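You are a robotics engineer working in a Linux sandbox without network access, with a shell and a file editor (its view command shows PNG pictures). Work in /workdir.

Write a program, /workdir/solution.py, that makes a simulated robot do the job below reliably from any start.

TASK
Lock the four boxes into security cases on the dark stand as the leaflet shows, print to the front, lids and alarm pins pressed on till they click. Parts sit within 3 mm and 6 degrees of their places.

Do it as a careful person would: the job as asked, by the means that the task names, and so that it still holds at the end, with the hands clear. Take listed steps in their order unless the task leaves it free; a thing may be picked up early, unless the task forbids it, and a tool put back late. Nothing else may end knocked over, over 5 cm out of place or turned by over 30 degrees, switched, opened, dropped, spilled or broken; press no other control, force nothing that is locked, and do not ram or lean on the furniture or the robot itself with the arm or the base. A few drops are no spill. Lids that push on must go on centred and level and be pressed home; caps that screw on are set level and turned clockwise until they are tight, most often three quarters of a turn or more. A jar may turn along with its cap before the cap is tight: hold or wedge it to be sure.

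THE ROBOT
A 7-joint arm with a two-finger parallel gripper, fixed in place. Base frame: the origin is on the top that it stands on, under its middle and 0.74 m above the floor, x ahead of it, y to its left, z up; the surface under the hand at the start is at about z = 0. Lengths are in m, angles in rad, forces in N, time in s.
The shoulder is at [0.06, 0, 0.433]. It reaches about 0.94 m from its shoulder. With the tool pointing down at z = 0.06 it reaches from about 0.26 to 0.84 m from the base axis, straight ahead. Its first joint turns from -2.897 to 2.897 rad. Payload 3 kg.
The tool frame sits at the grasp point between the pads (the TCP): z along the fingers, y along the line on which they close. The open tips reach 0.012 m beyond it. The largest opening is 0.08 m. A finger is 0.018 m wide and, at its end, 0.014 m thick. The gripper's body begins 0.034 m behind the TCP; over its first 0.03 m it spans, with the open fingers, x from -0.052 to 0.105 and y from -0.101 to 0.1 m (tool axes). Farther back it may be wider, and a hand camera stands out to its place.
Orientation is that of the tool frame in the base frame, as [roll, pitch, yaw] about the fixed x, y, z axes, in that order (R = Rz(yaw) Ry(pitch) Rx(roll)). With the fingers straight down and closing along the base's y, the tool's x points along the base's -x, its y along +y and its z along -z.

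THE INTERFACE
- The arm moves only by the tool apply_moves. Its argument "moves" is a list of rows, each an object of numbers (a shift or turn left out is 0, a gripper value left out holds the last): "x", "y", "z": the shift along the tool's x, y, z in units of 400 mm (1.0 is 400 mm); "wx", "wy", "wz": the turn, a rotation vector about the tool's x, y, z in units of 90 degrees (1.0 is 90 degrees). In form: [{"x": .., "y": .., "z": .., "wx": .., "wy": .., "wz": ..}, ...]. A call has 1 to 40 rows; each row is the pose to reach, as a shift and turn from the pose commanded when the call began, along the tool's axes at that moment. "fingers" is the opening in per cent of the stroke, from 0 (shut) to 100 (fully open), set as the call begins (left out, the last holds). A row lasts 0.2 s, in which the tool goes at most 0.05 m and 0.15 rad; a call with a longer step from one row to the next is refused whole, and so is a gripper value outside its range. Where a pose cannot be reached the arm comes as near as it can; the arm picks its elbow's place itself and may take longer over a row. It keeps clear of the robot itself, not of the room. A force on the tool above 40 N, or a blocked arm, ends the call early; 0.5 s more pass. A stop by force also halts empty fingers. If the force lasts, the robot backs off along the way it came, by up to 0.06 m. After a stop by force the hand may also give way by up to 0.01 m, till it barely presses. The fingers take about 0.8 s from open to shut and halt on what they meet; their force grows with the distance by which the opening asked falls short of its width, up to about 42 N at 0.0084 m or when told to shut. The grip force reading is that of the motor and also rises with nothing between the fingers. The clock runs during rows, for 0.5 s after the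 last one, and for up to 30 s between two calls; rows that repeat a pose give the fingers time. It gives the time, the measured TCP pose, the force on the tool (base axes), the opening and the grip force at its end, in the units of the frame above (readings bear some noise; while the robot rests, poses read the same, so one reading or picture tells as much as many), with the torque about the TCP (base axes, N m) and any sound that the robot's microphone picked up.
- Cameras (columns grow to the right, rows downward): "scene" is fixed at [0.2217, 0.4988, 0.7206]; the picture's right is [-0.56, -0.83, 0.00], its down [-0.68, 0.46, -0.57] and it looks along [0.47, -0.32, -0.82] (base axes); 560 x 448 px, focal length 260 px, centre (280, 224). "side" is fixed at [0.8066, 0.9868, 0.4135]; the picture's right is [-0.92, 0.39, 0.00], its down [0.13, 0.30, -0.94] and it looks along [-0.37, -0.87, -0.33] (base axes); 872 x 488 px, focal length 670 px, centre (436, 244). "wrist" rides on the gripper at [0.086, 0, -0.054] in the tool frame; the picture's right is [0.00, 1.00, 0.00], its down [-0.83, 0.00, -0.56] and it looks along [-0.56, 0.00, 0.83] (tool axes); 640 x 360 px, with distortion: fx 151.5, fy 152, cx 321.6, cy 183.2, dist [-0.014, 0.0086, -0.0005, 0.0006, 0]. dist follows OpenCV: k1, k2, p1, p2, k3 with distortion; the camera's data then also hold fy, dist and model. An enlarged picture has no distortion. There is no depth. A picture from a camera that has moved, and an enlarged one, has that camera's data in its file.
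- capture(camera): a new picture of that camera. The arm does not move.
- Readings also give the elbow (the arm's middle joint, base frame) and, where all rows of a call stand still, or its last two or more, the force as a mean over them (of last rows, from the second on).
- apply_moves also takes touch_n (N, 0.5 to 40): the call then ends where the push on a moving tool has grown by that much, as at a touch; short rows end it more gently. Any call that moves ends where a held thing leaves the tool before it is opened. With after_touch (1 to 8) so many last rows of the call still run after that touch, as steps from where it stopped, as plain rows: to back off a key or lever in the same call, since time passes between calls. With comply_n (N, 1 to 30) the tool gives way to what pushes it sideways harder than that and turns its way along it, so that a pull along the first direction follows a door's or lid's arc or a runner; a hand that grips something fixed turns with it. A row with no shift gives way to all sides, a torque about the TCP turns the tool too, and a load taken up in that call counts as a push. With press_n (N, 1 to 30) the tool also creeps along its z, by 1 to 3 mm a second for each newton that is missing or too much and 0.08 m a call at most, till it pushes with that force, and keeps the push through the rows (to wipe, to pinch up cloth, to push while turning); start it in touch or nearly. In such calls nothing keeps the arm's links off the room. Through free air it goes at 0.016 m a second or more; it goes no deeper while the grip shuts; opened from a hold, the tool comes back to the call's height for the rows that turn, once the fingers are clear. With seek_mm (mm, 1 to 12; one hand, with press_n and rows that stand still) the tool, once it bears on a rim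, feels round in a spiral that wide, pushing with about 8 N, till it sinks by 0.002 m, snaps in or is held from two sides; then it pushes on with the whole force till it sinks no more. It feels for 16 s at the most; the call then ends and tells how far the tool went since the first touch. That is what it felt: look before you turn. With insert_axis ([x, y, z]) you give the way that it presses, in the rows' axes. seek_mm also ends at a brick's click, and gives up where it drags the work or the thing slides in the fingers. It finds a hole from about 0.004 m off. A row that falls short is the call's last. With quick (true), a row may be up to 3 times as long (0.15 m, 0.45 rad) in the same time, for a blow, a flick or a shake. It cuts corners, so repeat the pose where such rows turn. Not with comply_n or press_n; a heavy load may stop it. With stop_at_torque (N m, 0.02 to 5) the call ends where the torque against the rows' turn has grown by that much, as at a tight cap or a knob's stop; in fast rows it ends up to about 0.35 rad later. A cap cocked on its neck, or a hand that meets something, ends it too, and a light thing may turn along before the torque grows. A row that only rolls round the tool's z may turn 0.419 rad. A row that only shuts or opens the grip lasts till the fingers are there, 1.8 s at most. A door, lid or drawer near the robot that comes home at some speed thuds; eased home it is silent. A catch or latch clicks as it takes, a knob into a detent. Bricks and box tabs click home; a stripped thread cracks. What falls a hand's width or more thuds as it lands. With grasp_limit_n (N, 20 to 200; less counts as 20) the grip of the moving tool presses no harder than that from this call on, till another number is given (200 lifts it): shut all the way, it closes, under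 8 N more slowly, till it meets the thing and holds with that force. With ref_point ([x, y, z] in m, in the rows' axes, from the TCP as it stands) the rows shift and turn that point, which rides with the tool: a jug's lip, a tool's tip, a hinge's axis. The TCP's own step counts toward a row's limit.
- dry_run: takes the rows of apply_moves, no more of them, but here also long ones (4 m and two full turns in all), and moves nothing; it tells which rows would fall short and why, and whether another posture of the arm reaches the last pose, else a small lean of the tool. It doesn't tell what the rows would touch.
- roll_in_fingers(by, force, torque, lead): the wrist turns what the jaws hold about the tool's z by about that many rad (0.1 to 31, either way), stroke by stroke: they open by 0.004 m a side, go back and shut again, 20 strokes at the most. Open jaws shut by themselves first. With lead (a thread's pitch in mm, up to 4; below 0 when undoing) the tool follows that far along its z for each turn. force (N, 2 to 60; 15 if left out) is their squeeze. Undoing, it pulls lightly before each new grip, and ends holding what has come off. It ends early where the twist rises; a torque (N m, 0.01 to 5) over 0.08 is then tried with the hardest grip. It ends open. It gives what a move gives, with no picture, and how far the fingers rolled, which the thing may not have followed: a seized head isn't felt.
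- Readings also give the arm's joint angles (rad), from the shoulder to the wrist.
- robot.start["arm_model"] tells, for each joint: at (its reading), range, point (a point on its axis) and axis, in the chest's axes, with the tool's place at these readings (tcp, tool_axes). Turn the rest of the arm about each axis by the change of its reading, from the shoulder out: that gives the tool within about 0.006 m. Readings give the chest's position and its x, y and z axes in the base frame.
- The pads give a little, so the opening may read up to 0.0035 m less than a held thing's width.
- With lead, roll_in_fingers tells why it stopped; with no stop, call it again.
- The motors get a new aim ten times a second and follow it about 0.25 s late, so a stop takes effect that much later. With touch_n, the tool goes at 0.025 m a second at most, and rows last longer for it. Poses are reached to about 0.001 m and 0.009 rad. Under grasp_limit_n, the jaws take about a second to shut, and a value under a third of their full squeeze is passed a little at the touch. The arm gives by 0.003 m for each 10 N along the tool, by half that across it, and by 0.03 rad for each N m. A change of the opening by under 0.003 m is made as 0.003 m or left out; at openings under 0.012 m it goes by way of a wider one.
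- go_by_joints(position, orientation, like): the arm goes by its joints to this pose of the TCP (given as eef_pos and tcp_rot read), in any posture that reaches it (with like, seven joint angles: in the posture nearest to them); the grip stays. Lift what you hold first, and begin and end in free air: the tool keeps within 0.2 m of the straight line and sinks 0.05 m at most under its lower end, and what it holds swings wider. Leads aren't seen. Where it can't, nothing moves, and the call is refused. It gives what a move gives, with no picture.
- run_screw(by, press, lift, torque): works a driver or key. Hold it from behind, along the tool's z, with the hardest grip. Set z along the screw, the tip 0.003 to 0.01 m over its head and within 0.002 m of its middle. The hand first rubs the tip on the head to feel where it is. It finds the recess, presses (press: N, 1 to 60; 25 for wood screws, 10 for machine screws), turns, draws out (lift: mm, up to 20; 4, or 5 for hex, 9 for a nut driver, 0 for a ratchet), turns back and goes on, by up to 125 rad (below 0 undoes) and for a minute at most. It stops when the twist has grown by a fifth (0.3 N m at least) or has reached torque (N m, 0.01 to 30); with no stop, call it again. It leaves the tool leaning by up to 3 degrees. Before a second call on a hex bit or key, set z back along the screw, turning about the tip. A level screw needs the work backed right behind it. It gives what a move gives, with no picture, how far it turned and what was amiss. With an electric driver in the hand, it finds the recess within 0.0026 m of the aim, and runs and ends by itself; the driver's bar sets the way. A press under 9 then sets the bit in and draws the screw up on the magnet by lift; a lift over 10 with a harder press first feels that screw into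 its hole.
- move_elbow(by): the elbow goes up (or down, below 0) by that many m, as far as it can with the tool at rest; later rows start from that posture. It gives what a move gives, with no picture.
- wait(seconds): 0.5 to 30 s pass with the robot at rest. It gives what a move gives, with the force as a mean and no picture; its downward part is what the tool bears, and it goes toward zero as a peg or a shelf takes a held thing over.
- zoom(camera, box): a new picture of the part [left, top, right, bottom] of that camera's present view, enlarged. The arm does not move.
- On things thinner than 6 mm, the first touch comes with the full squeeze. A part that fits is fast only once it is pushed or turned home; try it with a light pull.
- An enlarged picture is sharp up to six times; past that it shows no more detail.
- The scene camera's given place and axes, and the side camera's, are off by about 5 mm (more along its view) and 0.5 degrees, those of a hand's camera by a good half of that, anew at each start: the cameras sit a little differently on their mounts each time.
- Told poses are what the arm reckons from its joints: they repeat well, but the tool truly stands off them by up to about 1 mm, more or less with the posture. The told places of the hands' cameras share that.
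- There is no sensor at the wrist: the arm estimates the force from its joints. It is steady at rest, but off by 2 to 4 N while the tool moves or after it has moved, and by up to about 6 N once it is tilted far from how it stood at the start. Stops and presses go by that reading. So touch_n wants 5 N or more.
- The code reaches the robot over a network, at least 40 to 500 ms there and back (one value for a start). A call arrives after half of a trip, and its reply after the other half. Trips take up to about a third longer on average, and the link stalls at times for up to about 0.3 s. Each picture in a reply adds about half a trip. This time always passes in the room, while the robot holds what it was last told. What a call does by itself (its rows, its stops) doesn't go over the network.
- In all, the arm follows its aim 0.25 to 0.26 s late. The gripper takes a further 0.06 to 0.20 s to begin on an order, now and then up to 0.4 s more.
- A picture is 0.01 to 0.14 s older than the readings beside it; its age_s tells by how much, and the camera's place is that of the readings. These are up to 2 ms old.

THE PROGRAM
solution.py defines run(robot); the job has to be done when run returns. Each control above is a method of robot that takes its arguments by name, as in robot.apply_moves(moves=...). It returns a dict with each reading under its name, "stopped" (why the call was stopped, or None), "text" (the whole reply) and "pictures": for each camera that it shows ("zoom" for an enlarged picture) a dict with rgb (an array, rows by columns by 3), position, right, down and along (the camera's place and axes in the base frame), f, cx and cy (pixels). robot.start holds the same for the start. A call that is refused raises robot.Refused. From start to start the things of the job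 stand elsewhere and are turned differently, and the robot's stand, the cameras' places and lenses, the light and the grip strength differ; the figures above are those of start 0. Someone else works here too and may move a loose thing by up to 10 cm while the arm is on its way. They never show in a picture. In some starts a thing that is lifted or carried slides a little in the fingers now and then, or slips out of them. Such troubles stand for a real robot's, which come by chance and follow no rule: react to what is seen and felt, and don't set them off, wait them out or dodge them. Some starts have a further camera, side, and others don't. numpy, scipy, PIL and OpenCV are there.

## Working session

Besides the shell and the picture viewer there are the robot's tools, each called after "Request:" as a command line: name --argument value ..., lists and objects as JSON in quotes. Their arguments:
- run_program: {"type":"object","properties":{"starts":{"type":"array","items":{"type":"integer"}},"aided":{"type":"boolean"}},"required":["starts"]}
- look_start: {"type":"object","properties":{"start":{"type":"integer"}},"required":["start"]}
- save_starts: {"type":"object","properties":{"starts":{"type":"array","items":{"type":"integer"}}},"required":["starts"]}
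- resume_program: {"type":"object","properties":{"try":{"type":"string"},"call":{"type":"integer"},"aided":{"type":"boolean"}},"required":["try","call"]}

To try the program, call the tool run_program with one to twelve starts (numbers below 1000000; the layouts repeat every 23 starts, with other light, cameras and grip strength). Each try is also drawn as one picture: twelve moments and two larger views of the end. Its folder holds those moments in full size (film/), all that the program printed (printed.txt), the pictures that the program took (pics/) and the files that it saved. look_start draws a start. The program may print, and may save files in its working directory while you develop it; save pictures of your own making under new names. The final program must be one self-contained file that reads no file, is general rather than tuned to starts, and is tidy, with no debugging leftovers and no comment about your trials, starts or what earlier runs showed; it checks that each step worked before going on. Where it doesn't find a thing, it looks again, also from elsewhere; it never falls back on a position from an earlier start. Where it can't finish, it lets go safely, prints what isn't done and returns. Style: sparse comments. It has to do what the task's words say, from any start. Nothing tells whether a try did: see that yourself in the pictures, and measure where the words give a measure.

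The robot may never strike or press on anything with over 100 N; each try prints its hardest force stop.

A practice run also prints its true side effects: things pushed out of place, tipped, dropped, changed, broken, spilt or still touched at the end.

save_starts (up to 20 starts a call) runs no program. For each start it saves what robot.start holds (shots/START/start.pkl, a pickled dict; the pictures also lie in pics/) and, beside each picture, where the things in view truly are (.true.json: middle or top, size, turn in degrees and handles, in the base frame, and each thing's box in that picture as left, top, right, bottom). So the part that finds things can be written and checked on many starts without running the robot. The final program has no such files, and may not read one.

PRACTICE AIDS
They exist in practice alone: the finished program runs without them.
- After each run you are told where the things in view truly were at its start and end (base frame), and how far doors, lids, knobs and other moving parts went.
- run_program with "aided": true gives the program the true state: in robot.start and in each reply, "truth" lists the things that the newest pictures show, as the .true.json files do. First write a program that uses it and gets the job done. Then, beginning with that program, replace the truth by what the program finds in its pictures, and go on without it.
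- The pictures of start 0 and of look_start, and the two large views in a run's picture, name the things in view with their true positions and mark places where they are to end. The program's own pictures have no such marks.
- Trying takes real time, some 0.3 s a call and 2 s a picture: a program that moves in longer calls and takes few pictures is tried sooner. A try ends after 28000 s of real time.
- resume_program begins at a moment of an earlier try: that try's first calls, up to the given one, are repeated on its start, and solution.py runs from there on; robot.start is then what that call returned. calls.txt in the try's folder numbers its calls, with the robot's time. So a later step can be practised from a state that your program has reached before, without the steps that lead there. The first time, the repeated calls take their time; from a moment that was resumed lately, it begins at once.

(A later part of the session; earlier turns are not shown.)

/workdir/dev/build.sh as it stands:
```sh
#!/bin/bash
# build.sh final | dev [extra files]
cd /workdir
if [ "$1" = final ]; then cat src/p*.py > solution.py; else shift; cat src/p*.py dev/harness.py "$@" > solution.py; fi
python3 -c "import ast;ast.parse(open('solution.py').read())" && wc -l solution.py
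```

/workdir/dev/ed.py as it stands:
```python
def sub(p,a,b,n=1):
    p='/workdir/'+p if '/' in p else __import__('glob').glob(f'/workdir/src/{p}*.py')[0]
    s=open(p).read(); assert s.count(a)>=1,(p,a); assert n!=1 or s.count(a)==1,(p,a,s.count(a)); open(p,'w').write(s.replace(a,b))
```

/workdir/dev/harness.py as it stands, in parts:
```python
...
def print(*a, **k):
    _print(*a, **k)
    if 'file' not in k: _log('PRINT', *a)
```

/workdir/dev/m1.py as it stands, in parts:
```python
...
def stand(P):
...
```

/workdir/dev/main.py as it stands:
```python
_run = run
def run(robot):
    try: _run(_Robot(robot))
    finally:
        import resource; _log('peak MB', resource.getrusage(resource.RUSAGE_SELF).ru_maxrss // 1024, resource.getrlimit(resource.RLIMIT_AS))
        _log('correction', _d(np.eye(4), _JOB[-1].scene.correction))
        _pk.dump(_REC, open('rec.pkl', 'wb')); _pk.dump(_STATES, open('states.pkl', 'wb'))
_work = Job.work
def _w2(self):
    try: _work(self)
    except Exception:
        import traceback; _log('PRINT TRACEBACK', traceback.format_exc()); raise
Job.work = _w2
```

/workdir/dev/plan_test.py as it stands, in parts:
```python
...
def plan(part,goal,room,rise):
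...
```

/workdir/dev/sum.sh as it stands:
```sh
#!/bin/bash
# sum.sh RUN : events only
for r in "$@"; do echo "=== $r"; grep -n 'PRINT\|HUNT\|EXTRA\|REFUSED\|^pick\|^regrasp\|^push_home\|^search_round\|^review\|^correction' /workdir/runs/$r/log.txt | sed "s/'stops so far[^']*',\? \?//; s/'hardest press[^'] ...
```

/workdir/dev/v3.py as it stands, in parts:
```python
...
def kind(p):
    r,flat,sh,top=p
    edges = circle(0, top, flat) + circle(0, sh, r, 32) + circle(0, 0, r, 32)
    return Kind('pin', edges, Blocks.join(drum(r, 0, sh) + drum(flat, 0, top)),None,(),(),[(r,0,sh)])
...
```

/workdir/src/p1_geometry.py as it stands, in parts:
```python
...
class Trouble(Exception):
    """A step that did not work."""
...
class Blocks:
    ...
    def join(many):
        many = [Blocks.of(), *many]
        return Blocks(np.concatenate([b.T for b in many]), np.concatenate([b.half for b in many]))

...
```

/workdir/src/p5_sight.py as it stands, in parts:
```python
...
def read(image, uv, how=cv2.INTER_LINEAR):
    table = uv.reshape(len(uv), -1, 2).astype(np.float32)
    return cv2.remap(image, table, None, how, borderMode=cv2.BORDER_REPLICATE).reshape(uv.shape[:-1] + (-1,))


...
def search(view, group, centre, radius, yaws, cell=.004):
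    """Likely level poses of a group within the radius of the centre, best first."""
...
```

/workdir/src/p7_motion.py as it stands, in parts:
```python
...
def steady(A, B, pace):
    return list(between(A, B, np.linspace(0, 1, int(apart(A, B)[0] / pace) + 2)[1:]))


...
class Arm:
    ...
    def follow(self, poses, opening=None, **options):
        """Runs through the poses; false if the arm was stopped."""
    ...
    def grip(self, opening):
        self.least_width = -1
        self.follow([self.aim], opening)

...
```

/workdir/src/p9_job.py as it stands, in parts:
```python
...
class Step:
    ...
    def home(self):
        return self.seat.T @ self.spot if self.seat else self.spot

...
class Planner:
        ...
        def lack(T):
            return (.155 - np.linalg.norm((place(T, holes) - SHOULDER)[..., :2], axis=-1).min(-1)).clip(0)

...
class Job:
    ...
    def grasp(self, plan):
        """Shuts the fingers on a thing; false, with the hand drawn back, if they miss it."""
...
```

```bash
cd /workdir; for r in 024_start9 025_start9; do echo == $r; grep -B6 -A3 "passed its limit" runs/$r/log.txt | grep -v "see\[" | cut -c1-175 | head -44; done; grep -n "passed its limit" runs/0[34]*/log.txt | cut -c1-110
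```

```text
== 024_start9
ASK 0.4 0.73 0 [-0.61 -0.26 -0.75] would fall short: row 1 (row 1: joint 2, 4 at its end (1 is at the shoulder); short by 0.258 m and 0.768 rad; no clear posture reaches the l
ASK 0.4 0.73 1 [-0.61 -0.26 -0.75] would fall short: row 1 (row 1: joint 2, 4 at its end (1 is at the shoulder); short by 0.305 m and 1.868 rad; no clear posture reaches the l
  #26 t66 n1 z366.9 o0  [-0.1  0.3 -0.  -2.4 -0.9  4.1] F [ 0. -2. -1.] w0.0
  #27 t70 swing [356. -12.  67.] [-0.   0.5 -0.   2.9 -0.  -0.3 -0.7] dq 0.0 w0.0
  #28 t70 n2 z47.0   [ 0.1 -0.1  0.1 -0.9  1.8 -0.2] F [-1.  0. -1.] w0.0
  #29 t72 n7 z27.0   [ 0.1 -0.   0.2  0.3  0.2 -0.2] F [ 1. -2.  0.] w0.0 9
  #30 EXTRA stopped in row 11: the force on the tool passed its limit at 40 N (the readings are from after the stop); the commanded pose is now the measured one ['stopped in r
  #30 t75 n14 z27.0  FAIL [-14.7 -10.1   0.5  -1.3   7.8   1.8] F [ 0. -1. -1.] w0.0 20
  #31 t76 n2 z27.5   [-0.1  0.2 -0.1 -0.   0.  -2. ] F [ 1. -1. -1.] w0.0
  #32 t78 n5 z107.5   [-0.7  0.1 -0.2  0.4 -2.2 -2. ] F [ 1. -1. -1.] w0.0
== 025_start9
  #1 t74 n4 z27.2   [-0.1  0.1 -0.5  0.  -0.  -0. ] F [-1. -0. -1.] w0.0
  #2 t75 n3 z27.2   [-1.2 -0.7 -0.5 -0.4  2.2 -2. ] F [-3. -2.  0.] w0.0
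  #3 t76 n3 z27.2   [-2.8 -1.9 -0.5 -1.4  5.2 -3. ] F [-6. -6.  2.] w0.0
  #4 t78 n3 z27.2   [-3.2 -2.1 -0.7 -2.6  6.8 -3. ] F [-7. -7.  2.] w0.0
  #5 EXTRA stopped in row 3: the force on the tool passed its limit at 40 N (the readings are from after the stop); the commanded pose is now the measured one ['stopped in row
  #5 t79 n3 z27.2  FAIL [-4.4 -2.1 -0.3 -2.6  6.8 -2. ] F [ 0. -2.  0.] w0.0
  #6 t80 n2 z26.9   [-0.6 -0.3  0.3  0.  -0.   0. ] F [ 0. -1.  1.] w0.0
  #7 t81 n5 z106.9   [-0.6 -0.9  0.1 -0.   0.   0. ] F [-0.  0. -1.] w0.0
runs/032_start71/log.txt:465:  #286 EXTRA stopped in row 5: the force on the tool passed its limit at 40 N (th
runs/034_start69/log.txt:278:  #142 EXTRA stopped in row 4: the force on the tool passed its limit at 42 N (th
runs/034_start69/log.txt:506:  #278 EXTRA the force on the tool passed its limit at 46 N (the readings are fro
runs/034_start69/log.txt:903:  #512 EXTRA stopped in row 4: the force on the tool passed its limit at 42 N (th
runs/034_start71/log.txt:329:  #166 EXTRA stopped in row 4: the force on the tool passed its limit at 42 N (th
runs/034_start71/log.txt:2210:  #1225 EXTRA stopped in row 2: the force on the tool passed its limit at 40 N (
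runs/037_start244/log.txt:558:  #304 EXTRA stopped in row 2: the force on the tool passed its limit at 43 N (t
runs/037_start244/log.txt:600:  #321 EXTRA stopped in row 1: the force on the tool passed its limit at 43 N (t
runs/037_start244/log.txt:638:  #338 EXTRA stopped in row 2: the force on the tool passed its limit at 43 N (t
runs/037_start244/log.txt:679:  #355 EXTRA stopped in row 2: the force on the tool passed its limit at 42 N (t
runs/037_start244/log.txt:722:  #372 EXTRA stopped in row 1: the force on the tool passed its limit at 41 N (t
runs/037_start244/log.txt:764:  #389 EXTRA stopped in row 1: the force on the tool passed its limit at 42 N (t
runs/038_start244/log.txt:40:  #16 EXTRA stopped in row 1: the force on the tool passed its limit at 43 N (the
```

```bash
cd /workdir/dev; python3 - <<'E'
from ed import sub
sub('p9', """        if lack(stand.T) < .012 or stand.troubles > 2 or""", """        if lack(stand.T) < .012 or stand.troubles > 4 or""")
sub('p9', """        stand.troubles += 1
        if self.grasp(plan):
            if arm.follow(steady(arm.aim, plan.step.home() @ plan.grip, .0015)):
                stand.T = plan.step.home()
            arm.grip(plan.opening)
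""", """        if self.grasp(plan):
            if arm.follow(steady(arm.aim, plan.step.home() @ plan.grip, .0015)):
                stand.T = plan.step.home()
            arm.grip(plan.opening)
        stand.troubles += 1
""")
sub('p9', """            raise Trouble(f'no grip on the {kind.name}')
        return plan
""", """            raise Trouble(f'no grip on the {kind.name}')
        # Taking a part out of its tray to where it is hardly better off is soon given up.
        part.troubles += 3 * (cost > 6.5 and not part.stray)
        return plan
""")
E
cd ..; grep -h "^regrasp" -A3 runs/0[34]*/log.txt | grep -c "direct None"; grep -n "^regrasp.*direct None" -A2 runs/03[6-9]*/log.txt runs/040*/log.txt | cut -c1-170 | head -30; dev/build.sh dev dev/main.py
```

```text
12
runs/037_start231/log.txt:200:regrasp wide lid direct None
runs/037_start231/log.txt-201-  (regrasp cpu 25.4)
runs/037_start231/log.txt-202-pick wide lid cost 0.03 tcp [ 0. -0. 16.] x [ 1.    0.   -0.05] ASIDE up [0. 0. 1.] at [533.  -7.   7.]
--
runs/040_start232/log.txt:181:regrasp wide lid direct None
runs/040_start232/log.txt-182-  (regrasp cpu 20.9)
runs/040_start232/log.txt-183-pick wide lid cost 0.04 tcp [ 0. -1. 16.] x [ 1.    0.01 -0.06] ASIDE up [0. 0. 1.] at [625. -10.   7.]
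--
runs/040_start232/log.txt:344:regrasp wide lid direct None
runs/040_start232/log.txt-345-  (regrasp cpu 18.9)
runs/040_start232/log.txt-346-pick wide lid cost 0.05 tcp [ 0. -1. 17.] x [1.   0.01 0.06] ASIDE up [0. 0. 1.] at [625. -10.   7.]
2086 solution.py
```

Request:
run_program --starts '[308,331,354,377]'

```text
start 308: the program ran to its end; ended at 1025 s after 441 calls; force stops 0; side effects: none; picture: runs/042_start308/film.png
truly, at the start (base frame, m): security case stand middle [0.275, -0.022, 0.013], turned -143.0 degrees; tall security case middle [0.583, 0.155, 0.055], turned -136.0 degrees; face serum box middle [0.191, -0.269, 0.049], turned -135.0 degrees; tall security case middle [0.494, 0.068, 0.055], turned -136.0 degrees; face serum box middle [0.12, -0.339, 0.049], turned -135.0 degrees; wide security case middle [0.528, 0.213, 0.039], turned -136.0 degrees; whitening strips box middle [0.134, -0.212, 0.033], turned -135.0 degrees; wide security case middle [0.438, 0.125, 0.039], turned -136.0 degrees; whitening strips box middle [0.064, -0.283, 0.033], turned -135.0 degrees; short case lid middle [0.488, -0.12, 0.016], turned -136.0 degrees; alarm pin middle [0.0, -0.255, 0.03], turned -135.0 degrees; short case lid middle [0.398, -0.207, 0.016], turned -136.0 degrees; alarm pin middle [0.035, -0.219, 0.03], turned -135.0 degrees; long case lid middle [0.433, -0.062, 0.016], turned -136.0 degrees; alarm pin middle [0.071, -0.184, 0.03], turned -135.0 degrees; long case lid middle [0.343, -0.149, 0.016], turned -136.0 degrees
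truly, at the end (base frame, m): security case stand middle [0.298, -0.03, 0.013], turned -140.0 degrees; tall security case middle [0.274, -0.103, 0.059], turned -140.0 degrees; face serum box middle [0.281, -0.096, 0.057], turned -140.0 degrees; tall security case middle [0.368, -0.023, 0.059], turned -139.0 degrees; face serum box middle [0.377, -0.016, 0.057], turned -139.0 degrees; wide security case middle [0.222, -0.042, 0.043], turned -139.0 degrees; whitening strips box middle [0.326, 0.046, 0.041], turned -140.0 degrees; wide security case middle [0.317, 0.039, 0.043], turned -139.0 degrees; whitening strips box middle [0.23, -0.036, 0.041], turned -139.0 degrees; short case lid middle [0.274, -0.103, 0.114], turned -140.0 degrees; alarm pin middle [0.191, -0.069, 0.085], turned -102.0 degrees; short case lid middle [0.368, -0.023, 0.114], turned -140.0 degrees; alarm pin middle [0.286, 0.012, 0.085], turned -40.0 degrees; long case lid middle [0.317, 0.039, 0.082], turned -139.0 degrees; alarm pin middle [0.349, -0.039, 0.116], turned -61.0 degrees; long case lid middle [0.222, -0.042, 0.082], turned -139.0 degrees
the part slipped out of the fingers
the arm fell short of its aim
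the arm fell short of its aim
All four boxes are locked in their cases.

start 331: the program ran to its end; ended at 820 s after 369 calls; force stops 0; side effects: none; picture: runs/042_start331/film.png
truly, at the start (base frame, m): security case stand middle [0.275, -0.022, 0.013], turned -143.0 degrees; tall security case middle [0.583, 0.155, 0.055], turned -136.0 degrees; face serum box middle [0.191, -0.269, 0.049], turned -135.0 degrees; tall security case middle [0.494, 0.068, 0.055], turned -136.0 degrees; face serum box middle [0.12, -0.339, 0.049], turned -135.0 degrees; wide security case middle [0.528, 0.213, 0.039], turned -136.0 degrees; whitening strips box middle [0.134, -0.212, 0.033], turned -135.0 degrees; wide security case middle [0.438, 0.125, 0.039], turned -136.0 degrees; whitening strips box middle [0.064, -0.283, 0.033], turned -135.0 degrees; short case lid middle [0.488, -0.12, 0.016], turned -136.0 degrees; alarm pin middle [0.0, -0.255, 0.03], turned -135.0 degrees; short case lid middle [0.398, -0.207, 0.016], turned -136.0 degrees; alarm pin middle [0.035, -0.219, 0.03], turned -135.0 degrees; long case lid middle [0.433, -0.062, 0.016], turned -136.0 degrees; alarm pin middle [0.071, -0.184, 0.03], turned -135.0 degrees; long case lid middle [0.343, -0.149, 0.016], turned -136.0 degrees
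truly, at the end (base frame, m): security case stand middle [0.295, -0.026, 0.013], turned -140.0 degrees; tall security case middle [0.27, -0.099, 0.059], turned -141.0 degrees; face serum box middle [0.279, -0.093, 0.057], turned -140.0 degrees; tall security case middle [0.366, -0.018, 0.059], turned -139.0 degrees; face serum box middle [0.373, -0.011, 0.057], turned -139.0 degrees; wide security case middle [0.219, -0.038, 0.043], turned -139.0 degrees; whitening strips box middle [0.324, 0.05, 0.041], turned -140.0 degrees; wide security case middle [0.315, 0.043, 0.043], turned -140.0 degrees; whitening strips box middle [0.229, -0.03, 0.041], turned -139.0 degrees; short case lid middle [0.27, -0.099, 0.114], turned -141.0 degrees; alarm pin middle [0.188, -0.065, 0.085], turned -6.0 degrees; short case lid middle [0.366, -0.018, 0.114], turned -139.0 degrees; alarm pin middle [0.284, 0.016, 0.085], turned -15.0 degrees; long case lid middle [0.315, 0.043, 0.082], turned -140.0 degrees; alarm pin middle [0.347, -0.035, 0.116], turned -60.0 degrees; long case lid middle [0.219, -0.038, 0.082], turned -139.0 degrees
All four boxes are locked in their cases.

start 354: the program ran to its end; ended at 813 s after 387 calls; force stops 0; side effects: none; picture: runs/042_start354/film.png
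truly, at the start (base frame, m): security case stand middle [0.275, -0.022, 0.013], turned -143.0 degrees; tall security case middle [0.583, 0.155, 0.055], turned -136.0 degrees; face serum box middle [0.191, -0.269, 0.049], turned -135.0 degrees; tall security case middle [0.494, 0.068, 0.055], turned -136.0 degrees; face serum box middle [0.12, -0.339, 0.049], turned -135.0 degrees; wide security case middle [0.528, 0.213, 0.039], turned -136.0 degrees; whitening strips box middle [0.134, -0.212, 0.033], turned -135.0 degrees; wide security case middle [0.438, 0.125, 0.039], turned -136.0 degrees; whitening strips box middle [0.064, -0.283, 0.033], turned -135.0 degrees; short case lid middle [0.488, -0.12, 0.016], turned -136.0 degrees; alarm pin middle [0.0, -0.255, 0.03], turned -135.0 degrees; short case lid middle [0.398, -0.207, 0.016], turned -136.0 degrees; alarm pin middle [0.035, -0.219, 0.03], turned -135.0 degrees; long case lid middle [0.433, -0.062, 0.016], turned -136.0 degrees; alarm pin middle [0.071, -0.184, 0.03], turned -135.0 degrees; long case lid middle [0.343, -0.149, 0.016], turned -136.0 degrees
truly, at the end (base frame, m): security case stand middle [0.297, -0.025, 0.013], turned -139.0 degrees; tall security case middle [0.273, -0.099, 0.059], turned -139.0 degrees; face serum box middle [0.281, -0.092, 0.057], turned -139.0 degrees; tall security case middle [0.367, -0.016, 0.059], turned -139.0 degrees; face serum box middle [0.374, -0.01, 0.057], turned -139.0 degrees; wide security case middle [0.221, -0.037, 0.043], turned -139.0 degrees; whitening strips box middle [0.323, 0.052, 0.041], turned -138.0 degrees; wide security case middle [0.315, 0.044, 0.043], turned -139.0 degrees; whitening strips box middle [0.23, -0.029, 0.041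], turned -139.0 degrees; short case lid middle [0.273, -0.099, 0.114], turned -138.0 degrees; alarm pin middle [0.19, -0.064, 0.085], turned 5.0 degrees; short case lid middle [0.367, -0.017, 0.114], turned -139.0 degrees; alarm pin middle [0.284, 0.017, 0.085], turned -31.0 degrees; long case lid middle [0.315, 0.044, 0.082], turned -138.0 degrees; alarm pin middle [0.348, -0.033, 0.116], turned -59.0 degrees; long case lid middle [0.221, -0.037, 0.082], turned -139.0 degrees
All four boxes are locked in their cases.

start 377: the program ran to its end; ended at 2262 s after 1056 calls; force stops 0; side effects: none; picture: runs/042_start377/film.png
truly, at the start (base frame, m): security case stand middle [0.275, -0.022, 0.013], turned -143.0 degrees; tall security case middle [0.583, 0.155, 0.055], turned -136.0 degrees; face serum box middle [0.191, -0.269, 0.049], turned -135.0 degrees; tall security case middle [0.494, 0.068, 0.055], turned -136.0 degrees; face serum box middle [0.12, -0.339, 0.049], turned -135.0 degrees; wide security case middle [0.528, 0.213, 0.039], turned -136.0 degrees; whitening strips box middle [0.134, -0.212, 0.033], turned -135.0 degrees; wide security case middle [0.438, 0.125, 0.039], turned -136.0 degrees; whitening strips box middle [0.064, -0.283, 0.033], turned -135.0 degrees; short case lid middle [0.488, -0.12, 0.016], turned -136.0 degrees; alarm pin middle [0.0, -0.255, 0.03], turned -135.0 degrees; short case lid middle [0.398, -0.207, 0.016], turned -136.0 degrees; alarm pin middle [0.035, -0.219, 0.03], turned -135.0 degrees; long case lid middle [0.433, -0.062, 0.016], turned -136.0 degrees; alarm pin middle [0.071, -0.184, 0.03], turned -135.0 degrees; long case lid middle [0.343, -0.149, 0.016], turned -136.0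 degrees
truly, at the end (base frame, m): security case stand middle [0.301, -0.025, 0.013], turned -135.0 degrees; tall security case middle [0.284, -0.101, 0.059], turned -135.0 degrees; face serum box middle [0.38, -0.004, 0.057], turned -135.0 degrees; tall security case middle [0.372, -0.011, 0.059], turned -135.0 degrees; face serum box middle [0.292, -0.094, 0.057], turned -135.0 degrees; wide security case middle [0.225, -0.044, 0.043], turned -135.0 degrees; whitening strips box middle [0.323, 0.053, 0.041], turned -134.0 degrees; wide security case middle [0.315, 0.045, 0.043], turned -134.0 degrees; whitening strips box middle [0.226, -0.042, 0.049], turned -153.0 degrees; short case lid middle [0.284, -0.101, 0.114], turned -135.0 degrees; alarm pin middle [0.286, 0.015, 0.085], turned 85.0 degrees; short case lid middle [0.372, -0.011, 0.114], turned -135.0 degrees; alarm pin middle [0.355, -0.029, 0.117], turned -15.0 degrees; long case lid middle [0.315, 0.045, 0.082], turned -134.0 degrees; alarm pin middle [0.266, -0.119, 0.116], turned -55.0 degrees; long case lid middle [0.401, 0.299, 0.011], turned 1.0 degrees
the stand is not where it was
the wide lid is not seen in the fingers
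the arm fell short of its aim
the wide lid is not seen in the fingers
the wide lid is not seen in the fingers
the wide lid is not seen in the fingers
the arm fell short of its aim
the arm fell short of its aim
the arm fell short of its aim
row 1 steps farther than a row can; nothing moved
the wide lid does not go in
the wide lid did not end in its place
the wide lid does not go in
the wide lid does not go in
the wide lid does not go in
the wide lid did not end in its place
the wide lid does not go in
Not in place: 1 x wide lid, 1 x pin.
```

```bash
cd /workdir; N=60 W=140 dev/sum.sh 042_start377; L=runs/042_start377/log.txt; n=$(grep -n "^pick wide box" $L | head -1 | cut -d: -f1); sed -n "$n,+75p" $L | cut -c1-165
```

```text
=== 042_start377
56:review 
98:PRINT the stand is not where it was
102:review 
142:review 
183:review 
214:pick wide case cost 1.07
233:pick wide case cost 0.95
251:pick wide lid cost 0.11 ASIDE up [0. 0. 1.] at [502. 178.  23.]
264:  #96 EXTRA stopped in row 7: the force on the tool changed by as much as was asked; the commanded pose now lies on the row's line, as f
270:pick wide lid cost 0.29 ASIDE up [-0.  0.  1.] at [457. 139.  22.]
285:  #112 EXTRA stopped in row 7: the force on the tool changed by as much as was asked; the commanded pose now lies on the row's line, as 
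292:pick tall case cost 0.67
309:  #130 EXTRA stopped in row 3: the force on the tool changed by as much as was asked; the commanded pose now lies on the row's line, as 
316:pick tall case cost 0.12
337:pick tall box cost 0.98
360:pick tall box cost 0.78
384:pick wide box cost 2.39
394:  #194 go_by_joints REFUSED it found no way there; nothing moved
402:  #201 EXTRA stopped in row 8: the force on the tool changed by as much as was asked; the commanded pose now lies on the row's line, as 
409:pick wide box cost 2.49
443:pick wide lid cost 1.17
453:  #238 go_by_joints REFUSED it found no way there; nothing moved
454:  #240 go_by_joints REFUSED it found no way there; nothing moved
455:  #241 go_by_joints REFUSED it found no way there; nothing moved
459:PRINT the wide lid is not seen in the fingers
464:  #249 go_by_joints REFUSED it found no way there; nothing moved
465:  #250 go_by_joints REFUSED it found no way there; nothing moved
470:  #257 EXTRA stopped in row 6: the force on the tool changed by as much as was asked; the commanded pose now lies on the row's line, as 
478:review 
503:pick wide lid cost 1.10
519:PRINT the arm fell short of its aim
529:  #292 EXTRA stopped in row 4: the force on the tool changed by as much as was asked; the commanded pose now lies on the row's line, as 
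537:review 
569:pick wide lid cost 1.03
579:  #316 go_by_joints REFUSED it found no way there; nothing moved
580:  #318 go_by_joints REFUSED it found no way there; nothing moved
584:PRINT the wide lid is not seen in the fingers
589:  #325 go_by_joints REFUSED it found no way there; nothing moved
590:  #326 go_by_joints REFUSED it found no way there; nothing moved
595:  #333 EXTRA stopped in row 5: the force on the tool changed by as much as was asked; the commanded pose now lies on the row's line, as 
603:review 
636:pick wide lid cost 1.32
644:  #355 go_by_joints REFUSED it found no way there; nothing moved
645:  #357 go_by_joints REFUSED it found no way there; nothing moved
649:PRINT the wide lid is not seen in the fingers
654:  #364 go_by_joints REFUSED it found no way there; nothing moved
655:  #365 go_by_joints REFUSED it found no way there; nothing moved
659:  #371 EXTRA stopped in row 5: the force on the tool changed by as much as was asked; the commanded pose now lies on the row's line, as 
667:review 
703:pick wide lid cost 1.34
711:  #396 go_by_joints REFUSED it found no way there; nothing moved
712:  #398 go_by_joints REFUSED it found no way there; nothing moved
716:PRINT the wide lid is not seen in the fingers
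721:  #405 go_by_joints REFUSED it found no way there; nothing moved
729:  #414 EXTRA stopped in row 6: the force on the tool changed by as much as was asked; the commanded pose now lies on the row's line, as 
737:review 
764:pick wide lid cost 1.64
772:  #436 go_by_joints REFUSED it found no way there; nothing moved
773:  #438 go_by_joints REFUSED it found no way there; nothing moved
777:PRINT the arm fell short of its aim
pick wide box cost 2.39 tcp [-28.   0.  58.] x [-0.99 -0.   -0.12]
  #187 t456 swing [577.  38. 213.] [-1.   0.5  1.   2.4  0.2  0.3  0.6] dq 0.02 w52.5
  #188 t459 swing [  83. -260.  132.] [-0.6  0.3 -0.4  2.8  2.   0.  -0.6] dq 0.04 w52.5
  see[56] wide box 0.84 [-2.2  3.2  0.8  0.1 -0.2  0.9] f571 [  66.5 -280.4    4.9] -135.6
  #190 t462 n4 z82.9 o37  [-0.5  0.3  0.  -3.9 -4.4  2.4] F [ 1.  1. -0.] w36.5
  #191 t463 n5 z62.9   [-0.2  0.1 -0.5 -3.9 -4.4  2.4] F [1. 0. 1.] w36.5 9
  #192 t464 n1 z62.9 o0  [-0.3  0.2 -0.3 -3.9 -4.4  2.4] F [1. 0. 1.] w23.7
  (pick cpu 2.9)
put 
  #193 t467 n5 z155.9   [-0.3  0.5 -0.3 -1.8  0.5  1.8] F [ 1.  0. -1.] w23.7
  #194 go_by_joints REFUSED it found no way there; nothing moved
  #196 t471 swing [254. -15. 215.] [-0.8  0.1  1.   2.8  2.9 -0.4 -0.4] dq 0.04 w23.7
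  #197 t473 n4 z160.1   [-0.1  1.  -0.1 -4.   0.9 -2.8] F [-0. -0.  1.] w23.7
  held[57] wide box 0.74 [-0.  -0.   0.6 -3.6 -4.8 -0.3] True
  see[57] stand 0.63 [-0.1  1.4 -0.3  0.2 -0.4 -0.8] f294 [302.7 -25.3  -1.3] -135.0
  see[57] wide case 0.62 [-0.1 -0.1 -0.   0.3 -0.1 -4.9] f294 [235.5 -35.8   6.7] -135.3
  #199 t476 n2 z151.3   [ 0.3  0.   0.2 -0.6  6.2  4.6] F [-1.  1.  1.] w23.7
  #200 t478 n8 z131.3   [-0.5 -0.8  0.5 -6.2  4.8 -2.8] F [ 0. -1.  4.] w23.7 8
  #201 EXTRA stopped in row 8: the force on the tool changed by as much as was asked; the commanded pose now lies on the row's line, as far along as the tool got ["s
  #201 t481 n8 z91.8  FAIL [ 0.1  0.5  7.6 -4.2  2.6 -2.8] F [ 0.  1. -2.] w23.8 10
  #202 t482 n1 z99.4 o37  [ 0.  0.  0.  0. -0. -0.] F [ 0.  1. -2.] w36.8
  #203 t483 n3 z139.4   [ 0.1 -0.7  0.8 -0.  -2.8  5.2] F [ 1. -0. -1.] w36.8
  see[58] wide box 0.32 [ -0.4   1.9  -0.1 -10.1  -3.4   8.7] f574 [237.2 -36.9  10.6] -134.8
  see[58] wide box 0.37 [ -1.    2.2   2.1  -7.6 -15.4  24.2] f574 [237.8 -36.6  12.8] -133.9
== advance after call 204
pick wide box cost 2.49 tcp [28.  0. 59.] x [ 0.97 -0.   -0.24]
  #205 t493 n2 z157.4   [-0.2 -0.4  0.2  2.2 -0.6  4.9] F [ 2.  1. -0.] w36.8
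  #207 t501 swing [ 113. -229.  103.] [-1.7  0.5 -0.   2.6 -2.5 -0.3  0. ] dq 0.12 w36.8
  see[59] wide box 0.88 [ 5.   2.4  0.6 -0.2 -1.1  5. ] f502 [ 131.7 -214.8    4.7] -135.4
  #209 t503 n2 z83.6 o37  [ 0.2  0.6 -0.5  1.2 -2.8  1.9] F [ 2.  1. -1.] w36.8
  #210 t504 n4 z63.6   [-0.  -0.1  0.4  1.9 -2.1  0.1] F [2. 2. 0.] w36.8 9
  #211 t506 n1 z63.6 o0  [ 0.1 -0.   0.1  1.2 -1.4  0.1] F [2. 2. 0.] w23.7
put 
  #212 t509 n7 z186.6   [ 0.1  0.1  0.2  1.9 -2.1  0.1] F [ 1.  1. -0.] w23.7
  #213 t512 swing [305.  33. 200.] [-1.6  0.1  1.3  2.9 -2.4 -0.2  1.3] dq 0.08 w23.7
  #214 t514 n3 z160.4   [ 0.4 -0.3 -0.4  4.  -0.9  0.3] F [-0.  2. -0.] w23.7
  held[60] wide box 0.77 [ 0.1  0.2  0.9 -0.2  0.5  0.7] True
  see[60] stand 0.68 [ 1.  -1.  -0.2 -1.1  0.1  0.6] f289 [301.3 -25.2  -1.5] -135.0
  see[60] wide case 0.67 [-0.2 -0.  -0.1  0.1  0.2  1.2] f289 [322.5  52.7   6.3] -134.9
  #216 t517 n2 z152.1   [-0.4  0.2  0.   2.2 -1.6 -4.5] F [ 1.  1. -0.] w23.7
  #217 t519 n7 z132.1   [ 0.5 -0.2  1.5 10.7 -8.6 -4.2] F [0. 2. 4.] w23.7 8
  #218 t520 n3 z156.1   [-0.4  0.2 -0.3  2.3 -1.4 -4.4] F [ 1.  1. -2.] w23.7
  held[61] wide box 0.81 [  0.1   0.1   0.1  -0.7 -43.4   3.1] True
  see[61] stand 0.68 [-0.  -0.5  0.2 -0.7  0.2 -1.6] f293 [300.9 -24.8  -1.3] -135.1
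  see[61] wide case 0.71 [-0.1 -0.  -0.   0.5  0.2  0.6] f293 [322.4  53.2   6.5] -135.0
  #220 t523 n2 z152.4   [-0.3  0.2  0.2  1.6 -0.7  3.6] F [ 1.  1. -2.] w23.7
  #221 t526 n8 z132.4   [ 0.4  0.1  2.2 10.1 -7.8  4.8] F [1. 1. 3.] w23.7 8
  #222 t527 n3 z156.4   [-0.3 -0.1 -0.4  1.6 -0.7  4.6] F [ 2.  1. -2.] w23.7
  held[62] wide box 0.81 [  0.1   0.    0.2   1.4 -35.    1.4] True
  see[62] stand 0.68 [ 0.1  0.3 -0.2 -0.2  0.5  2.8] f294 [301.1 -25.1  -1.4] -134.9
  see[62] wide case 0.66 [ 0.   0.1 -0.1  0.3  0.2 -0.3] f294 [322.3  52.9   6.4] -134.8
  #224 t530 n2 z152.4   [-0.3 -0.2 -0.1 -2.4 -2.4 -1. ] F [ 3.  1. -1.] w23.7
  #225 t532 n7 z132.4   [-0.2  0.4 -0.1 -2.4 -2.4 -1. ] F [ 2.  1. -1.] w23.7 8
  #226 t534 n8 z92.9   [ 0.2 -0.1 -0.2 -3.8 -1.  -1. ] F [ 2.  0. -0.] w23.7 10
  #227 t536 n1 z92.9 o37  [ 0.2 -0.2  0.   3.3  3.3 -0.6] F [2. 0. 1.] w36.7
  #228 t537 n3 z132.9   [0.  0.2 0.1 1.9 1.9 1. ] F [2. 2. 0.] w36.7
  see[63] wide box 0.81 [ 0.3 -0.1  1.1 -1.1  2.7  7.7] f556 [322.   52.8  11.5] -134.4
  (put cpu 4.7)
== advance after call 229
pick wide lid cost 1.17 tcp [-24.   0.  15.] x [ 0.99 -0.    0.12]
  #230 t544 n3 z165.9   [-0.2  0.4 -0.5  0.4  0.4  0.7] F [ 2.  2. -0.] w36.7
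  #231 t548 swing [473. 121.  77.] [0.1 0.5 0.2 2.5 0.1 0.2 0.9] dq 0.01 w36.7
  #232 t550 n1 z77.0 o46  [0.5 0.1 0.1 1.3 2.  0.6] F [ 0.  0. -1.] w45.8
  see[64] wide lid 0.72 [ 0.1  0.2 -0.  -0.  -0.3 -5.8] f323 [457.  138.6  22. ] 133.4
  #234 t551 n2 z57.0 o46  [ 0.1  0.1  0.3 -0.3  3.2 -2.4] F [ 1. -1.  0.] w45.8
  #235 t553 n5 z37.0   [ 0.1  0.1 -0.1 -0.3  3.2 -2.4] F [1. 0. 1.] w45.8 9
  #236 t555 n1 z37.0 o0  [ 0.1  0.1  0.  -0.3  3.2 -2.4] F [ 1. -0.  1.] w33.3
put 
  #237 t561 n6 z145.0   [-0.5 -0.3  0.  -0.3  3.2 -2.4] F [ 1. -0. -2.] w33.3
  #238 go_by_joints REFUSED it found no way there; nothing moved
  #240 go_by_joints REFUSED it found no way there; nothing moved
  #241 go_by_joints REFUSED it found no way there; nothing moved
  #244 t572 swing [251. -19. 194.] [-0.7  0.1  0.8  2.8  2.7 -0.4 -3.3] dq 0.08 w33.3
  #245 t573 n4 z123.6   [-1.   0.3  0.5 -6.   5.1 -3.6] F [1. 2. 5.] w33.3
  held[65] wide lid 0.30 [   2.    -0.2    3.5    0.5 -150.8   -2.7] False
PRINT the wide lid is not seen in the fingers
```

View /workdir/runs/042_start377/film.png

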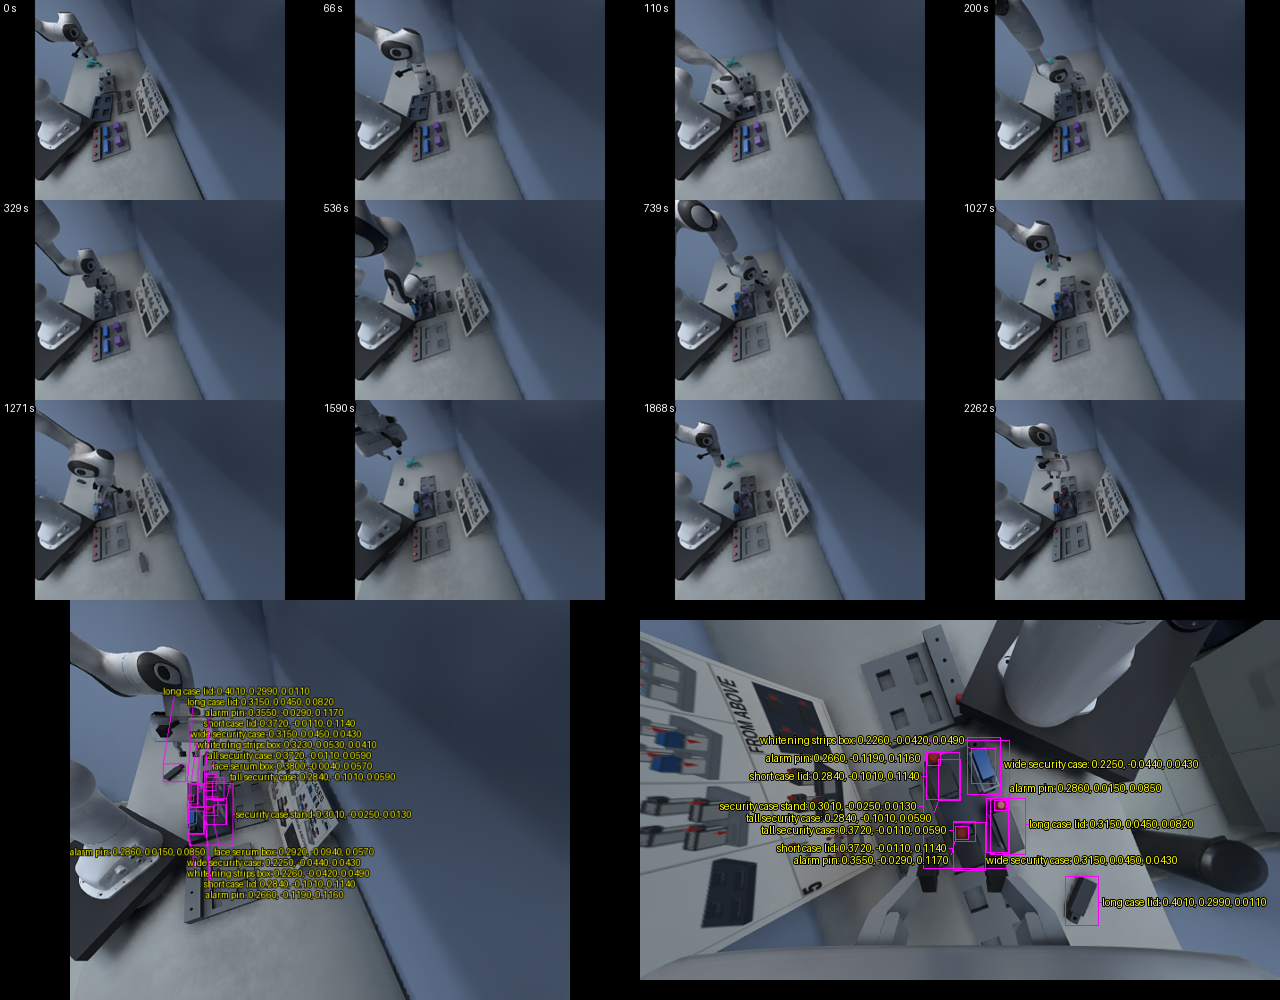

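```bash
cd /workdir; python3 - <<'E'
import glob,re,collections
from PIL import Image
S=collections.defaultdict(list)
for f in sorted(glob.glob('runs/0[34]*/log.txt')):
    if re.search('03[45]_',f): continue
    L=open(f).read().split('\n'); kind=None
    for i,l in enumerate(L):
        if l.startswith('pick '): kind=' '.join(l.split()[1:3]) if 'ASIDE' not in l else None; start=i
        if l.startswith('== advance') and kind:
            blk=L[start:i]
            if any('PRINT' in b for b in blk): kind=None; continue
            last=[b for b in blk[-3:] if b.strip().startswith('see') and kind in b]
            if last:
                fail=[b for b in blk if 'FAIL' in b and b.rstrip().endswith(' 10')]
                S[kind].append((float(last[-1].split()[3]),f.split('/')[1],len(last),fail[-1].split('FAIL')[1][:24] if fail else ''))
            kind=None
for k,v in S.items():
    v.sort(); print(k,len(v),[x for x in v[:7]]); print('   with stop:',[x for x in v if x[3]][:12])
P=sorted(glob.glob('runs/042_start377/pics/*_zoom.png'))
im=Image.new('RGB',(1400,800))
for j,k in enumerate((57,58,63,65)): im.paste(Image.open(P[k-1]).convert('RGB').resize((700,394)),(700*(j%2),400*(j//2)))
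im.save('tmp/a.png')
E
N=200 W=150 dev/sum.sh 042_start308 042_start331 042_start354 | grep -v "pick \(tall\|wide case\)\|review\|HUNT"; sed -n 498,522p runs/042_start377/log.txt | cut -c1-150
```

```text
wide case 76 [(0.52, '032_start96', 1, ''), (0.55, '032_start96', 1, ''), (0.55, '040_start232', 1, ''), (0.58, '037_start247', 1, ''), (0.59, '040_start232', 1, ''), (0.62, '037_start247', 1, ''), (0.63, '037_start234', 1, '')]
   with stop: [(0.65, '040_start245', 1, ' [ 0.1 -0.1  0.2 -1.6  1'), (0.74, '037_start239', 1, ' [0.2 0.1 0.5 0.5 0.7 3.'), (0.79, '037_start239', 1, ' [-0.3 -0.   0.3 -1.5  1')]
tall case 76 [(0.52, '032_start96', 1, ''), (0.57, '037_start247', 1, ''), (0.58, '037_start239', 1, ''), (0.62, '037_start251', 1, ' [-0.3  0.1  0.4 -3.6 -1'), (0.63, '040_start245', 1, ' [ 0.1 -0.2  0.   2.2 -1'), (0.64, '032_start96', 1, ''), (0.64, '040_start250', 1, '')]
   with stop: [(0.62, '037_start251', 1, ' [-0.3  0.1  0.4 -3.6 -1'), (0.63, '040_start245', 1, ' [ 0.1 -0.2  0.   2.2 -1'), (0.65, '037_start239', 1, ' [-0.7 -0.4  0.7 -0.8 -0'), (0.72, '042_start377', 1, ' [-0.2 -0.3  0.9 -1.  -1'), (0.73, '042_start331', 1, ' [-0.1  0.1  0.4 -2.1  2'), (0.78, '032_start86', 1, ' [0.1 0.1 0.4 1.9 1.4 1.')]
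tall box 76 [(0.53, '032_start96', 1, ''), (0.53, '040_start232', 1, ''), (0.54, '040_start245', 1, ''), (0.55, '032_start96', 1, ''), (0.55, '040_start250', 1, ''), (0.6, '037_start239', 1, ''), (0.6, '040_start240', 1, '')]
   with stop: [(0.81, '032_start90', 1, ' [-0.1 -0.1  1.3  1.   0')]
wide box 76 [(0.37, '042_start377', 2, ' [ 0.1  0.5  7.6 -4.2  2'), (0.62, '037_start239', 1, ' [ -1.    0.1  28.6 -10.'), (0.64, '037_start247', 1, ''), (0.64, '040_start252', 1, ''), (0.65, '032_start96', 1, ''), (0.66, '040_start232', 1, ''), (0.69, '037_start231', 1, '')]
   with stop: [(0.37, '042_start377', 2, ' [ 0.1  0.5  7.6 -4.2  2'), (0.62, '037_start239', 1, ' [ -1.    0.1  28.6 -10.'), (0.82, '042_start331', 1, ' [ 0.1  0.2  0.3 -1.2 -2')]
wide lid 1 [(0.69, '037_start244', 1, '')]
   with stop: []
=== 042_start308
224:pick wide lid cost 0.58 ASIDE up [0. 0. 1.] at [502. 178.  23.]
231:  #87 EXTRA stopped in row 5: the held thing left the tool; the commanded pose is now the measured one ['stopped in row 5: the held thing left the
233:PRINT the part slipped out of the fingers
237:search_round wide lid [440. -55.   0.]
294:pick wide lid cost 1.17 ASIDE up [-0. -0.  1.] at [502. 177.  23.]
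313:pick wide lid cost 0.29 ASIDE up [-0. -0.  1.] at [457. 138.  22.]
328:  #141 EXTRA stopped in row 6: the force on the tool changed by as much as was asked; the commanded pose now lies on the row's line, as far along 
422:pick wide box cost 2.29
433:  #222 go_by_joints REFUSED it found no way there; nothing moved
447:pick wide box cost 2.60
456:  #241 go_by_joints REFUSED it found no way there; nothing moved
458:  #244 EXTRA stopped in row 2: the arm was blocked (arm near the robot's body); the commanded pose is now the measured one ["stopped in row 2: the
460:PRINT the arm fell short of its aim
464:  #246 go_by_joints REFUSED it found no way there; nothing moved
465:  #247 go_by_joints REFUSED it found no way there; nothing moved
469:  #253 EXTRA stopped in row 6: the force on the tool changed by as much as was asked; the commanded pose now lies on the row's line, as far along 
502:pick wide box cost 0.61
521:pick wide lid cost 1.09
530:  #289 go_by_joints REFUSED it found no way there; nothing moved
531:  #291 go_by_joints REFUSED it found no way there; nothing moved
532:  #292 go_by_joints REFUSED it found no way there; nothing moved
547:pick wide lid cost 0.23
612:pick pin cost 2.50
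639:pick pin cost 1.32
664:pick pin cost 1.77
669:  #392 EXTRA None ["out of reach, approached as far as the arm can: row 2 (row 2: the arm would meet the robot's body; short by 0.006 m and 0.0 ra
671:PRINT the arm fell short of its aim
674:  #394 EXTRA None ["out of reach, approached as far as the arm can: row 1 (row 1: the arm would meet the robot's body; short by 0.005 m and 0.0 ra
677:  #395 EXTRA None ["out of reach, approached as far as the arm can: row 1 (row 1: the arm would meet the robot's body; short by 0.007 m and 0.0 ra
679:  #396 EXTRA None ["out of reach, approached as far as the arm can: row 1 (row 1: the arm would meet the robot's body; short by 0.007 m and 0.0 ra
700:pick pin cost 1.52
723:pick pin cost 0.77
750:PRINT All four boxes are locked in their cases.
752:correction [-0.1 -1.9 -1.7  1.5 -1.3  1.5]
=== 042_start331
215:pick wide lid cost 0.10 ASIDE up [0. 0. 1.] at [501. 178.  23.]
233:pick wide lid cost 0.29 ASIDE up [-0.  0.  1.] at [457. 137.  22.]
248:  #102 EXTRA stopped in row 6: the force on the tool changed by as much as was asked; the commanded pose now lies on the row's line, as far along 
265:  #114 go_by_joints REFUSED it found no way there; nothing moved
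266:  #116 go_by_joints REFUSED it found no way there; nothing moved
291:  #137 EXTRA stopped in row 3: the force on the tool changed by as much as was asked; the commanded pose now lies on the row's line, as far along 
341:pick wide box cost 2.34
352:  #183 go_by_joints REFUSED it found no way there; nothing moved
360:  #190 EXTRA stopped in row 8: the force on the tool changed by as much as was asked; the commanded pose now lies on the row's line, as far along 
366:pick wide box cost 2.25
388:pick wide lid cost 1.12
398:  #219 go_by_joints REFUSED it found no way there; nothing moved
399:  #221 go_by_joints REFUSED it found no way there; nothing moved
400:  #222 go_by_joints REFUSED it found no way there; nothing moved
415:pick wide lid cost 0.24
480:pick pin cost 2.79
488:  #287 go_by_joints REFUSED it found no way there; nothing moved
489:  #289 go_by_joints REFUSED it found no way there; nothing moved
495:  #294 EXTRA None ["out of reach, approached as far as the arm can: row 3 (row 3: the arm would meet the robot's body; short by 0.004 m and 0.0 ra
497:  #295 EXTRA None ["out of reach, approached as far as the arm can: row 1 (row 1: the arm would meet the robot's body; short by 0.004 m and 0.0 ra
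503:push_home pin
506:  #301 go_by_joints REFUSED it found no way there; nothing moved
507:  #303 go_by_joints REFUSED it found no way there; nothing moved
518:pick pin cost 1.53
544:pick pin cost 1.49
569:pick pin cost 0.76
596:PRINT All four boxes are locked in their cases.
598:correction [-1.5 -2.3 -3.9 -2.2 -0.1 -2.1]
=== 042_start354
267:pick wide lid cost 0.10 ASIDE up [0. 0. 1.] at [500. 180.  23.]
285:pick wide lid cost 0.28 ASIDE up [0. 0. 1.] at [457. 138.  22.]
300:  #125 EXTRA stopped in row 7: the force on the tool changed by as much as was asked; the commanded pose now lies on the row's line, as far along 
317:  #137 go_by_joints REFUSED it found no way there; nothing moved
318:  #139 go_by_joints REFUSED it found no way there; nothing moved
392:pick wide box cost 2.35
403:  #206 go_by_joints REFUSED it found no way there; nothing moved
416:pick wide box cost 2.25
450:pick wide lid cost 1.11
460:  #250 go_by_joints REFUSED it found no way there; nothing moved
461:  #252 go_by_joints REFUSED it found no way there; nothing moved
462:  #253 go_by_joints REFUSED it found no way there; nothing moved
477:pick wide lid cost 0.24
542:pick pin cost 2.74
550:  #318 go_by_joints REFUSED it found no way there; nothing moved
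551:  #320 go_by_joints REFUSED it found no way there; nothing moved
566:pick pin cost 1.44
574:  #337 go_by_joints REFUSED it found no way there; nothing moved
590:pick pin cost 1.55
615:pick pin cost 0.77
642:PRINT All four boxes are locked in their cases.
644:correction [-0.7  1.3  1.  -2.1 -0.5  0.2]
  see[73] wide lid 0.88 [ 0.5 -1.7 -0.2 -0.8 -0.   2.1] f565 [360.2 327.    6.7] 0.1
  #269 t613 swing [ 106. -236.  236.] [-1.2 -0.2 -0.3  2.9  0.   1.   0.1] dq 0.07 w46.3
  see[74] pin 0.92 [-0.3  1.  -0.  -0.   0.   0. ] f309 [ 106.3 -148.6   36.9] -135.2
  (review cpu 5.9)
== advance after call 270
pick wide lid cost 1.10 tcp [-16.  -0.  17.] x [0.74 0.   0.67]
  #272 t623 swing [514. 166.  80.] [-0.3  0.8  0.4  2.1  0.3  0.8  0.6] dq 0.02 w46.3
  see[75] wide lid 0.88 [ 3.2 -0.  -0.8  0.   0.3 -6.1] f384 [499.7 180.5  22.1] 133.7
  #274 t626 n2 z59.0 o46  [-0.2 -0.6 -0.3  4.9 -0.6 -2.9] F [-1. -0. -1.] w46.3
  #275 t628 n5 z39.0   [-0.3  0.5  0.6  4.2 -1.3 -0.9] F [-1. -0. -1.] w46.3 9
  #276 t629 n1 z39.0 o0  [-0.4  0.4  0.7  4.9 -0.6 -2.9] F [-1. -0. -1.] w33.3
put 
  #277 t636 n3 z72.0   [ 0.  -0.1 -0.   3.9  0.4 -1.6] F [ 1. -1. -2.] w33.3
  #278 t638 swing [490. 353. 195.] [ 0.6  0.4  0.1  2.2  0.8  0.6 -0.1] dq 0.01 w33.3
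  #280 t643 swing [461. 341. 207.] [ 2.   0.8 -1.1  2.3  0.5  0.6  0.6] dq 0.04 w33.3
  #281 t646 swing [246. -24. 153.] [ 1.9  0.9 -1.2  2.9  0.8  1.  -1.1] dq 0.05 w33.3
  #282 t647 n3 z126.9   [ 0.6 -0.3  2.2 -5.7  6.9 -1.4] F [-0.  1.  7.] w33.3
  held[76] wide lid 0.58 [ -0.8   1.   -5.5   0.5 249.5  -2. ] True
  see[76] stand 0.74 [ 1.2  0.3 -0.6  0.6 -0.2 -0.1] f245 [301.1 -25.6  -0.6] -134.9
  see[76] wide case 0.00 [ 0.  0. -0. -0.  0. -0.] f245 [233.9 -36.2   7.3] -135.2
  #284 t651 n5 z112.8   [ 4.6  3.7  7.3 -3.4  1.2  0.6] F [11. 13. 28.] w33.3
PRINT the arm fell short of its aim
  #285 t652 n1 z120.1   [ 0.2  0.1 -0.2  0.1 -2.7  0.9] F [13. 13. 30.] w33.3
== advance after call 285
put 
```

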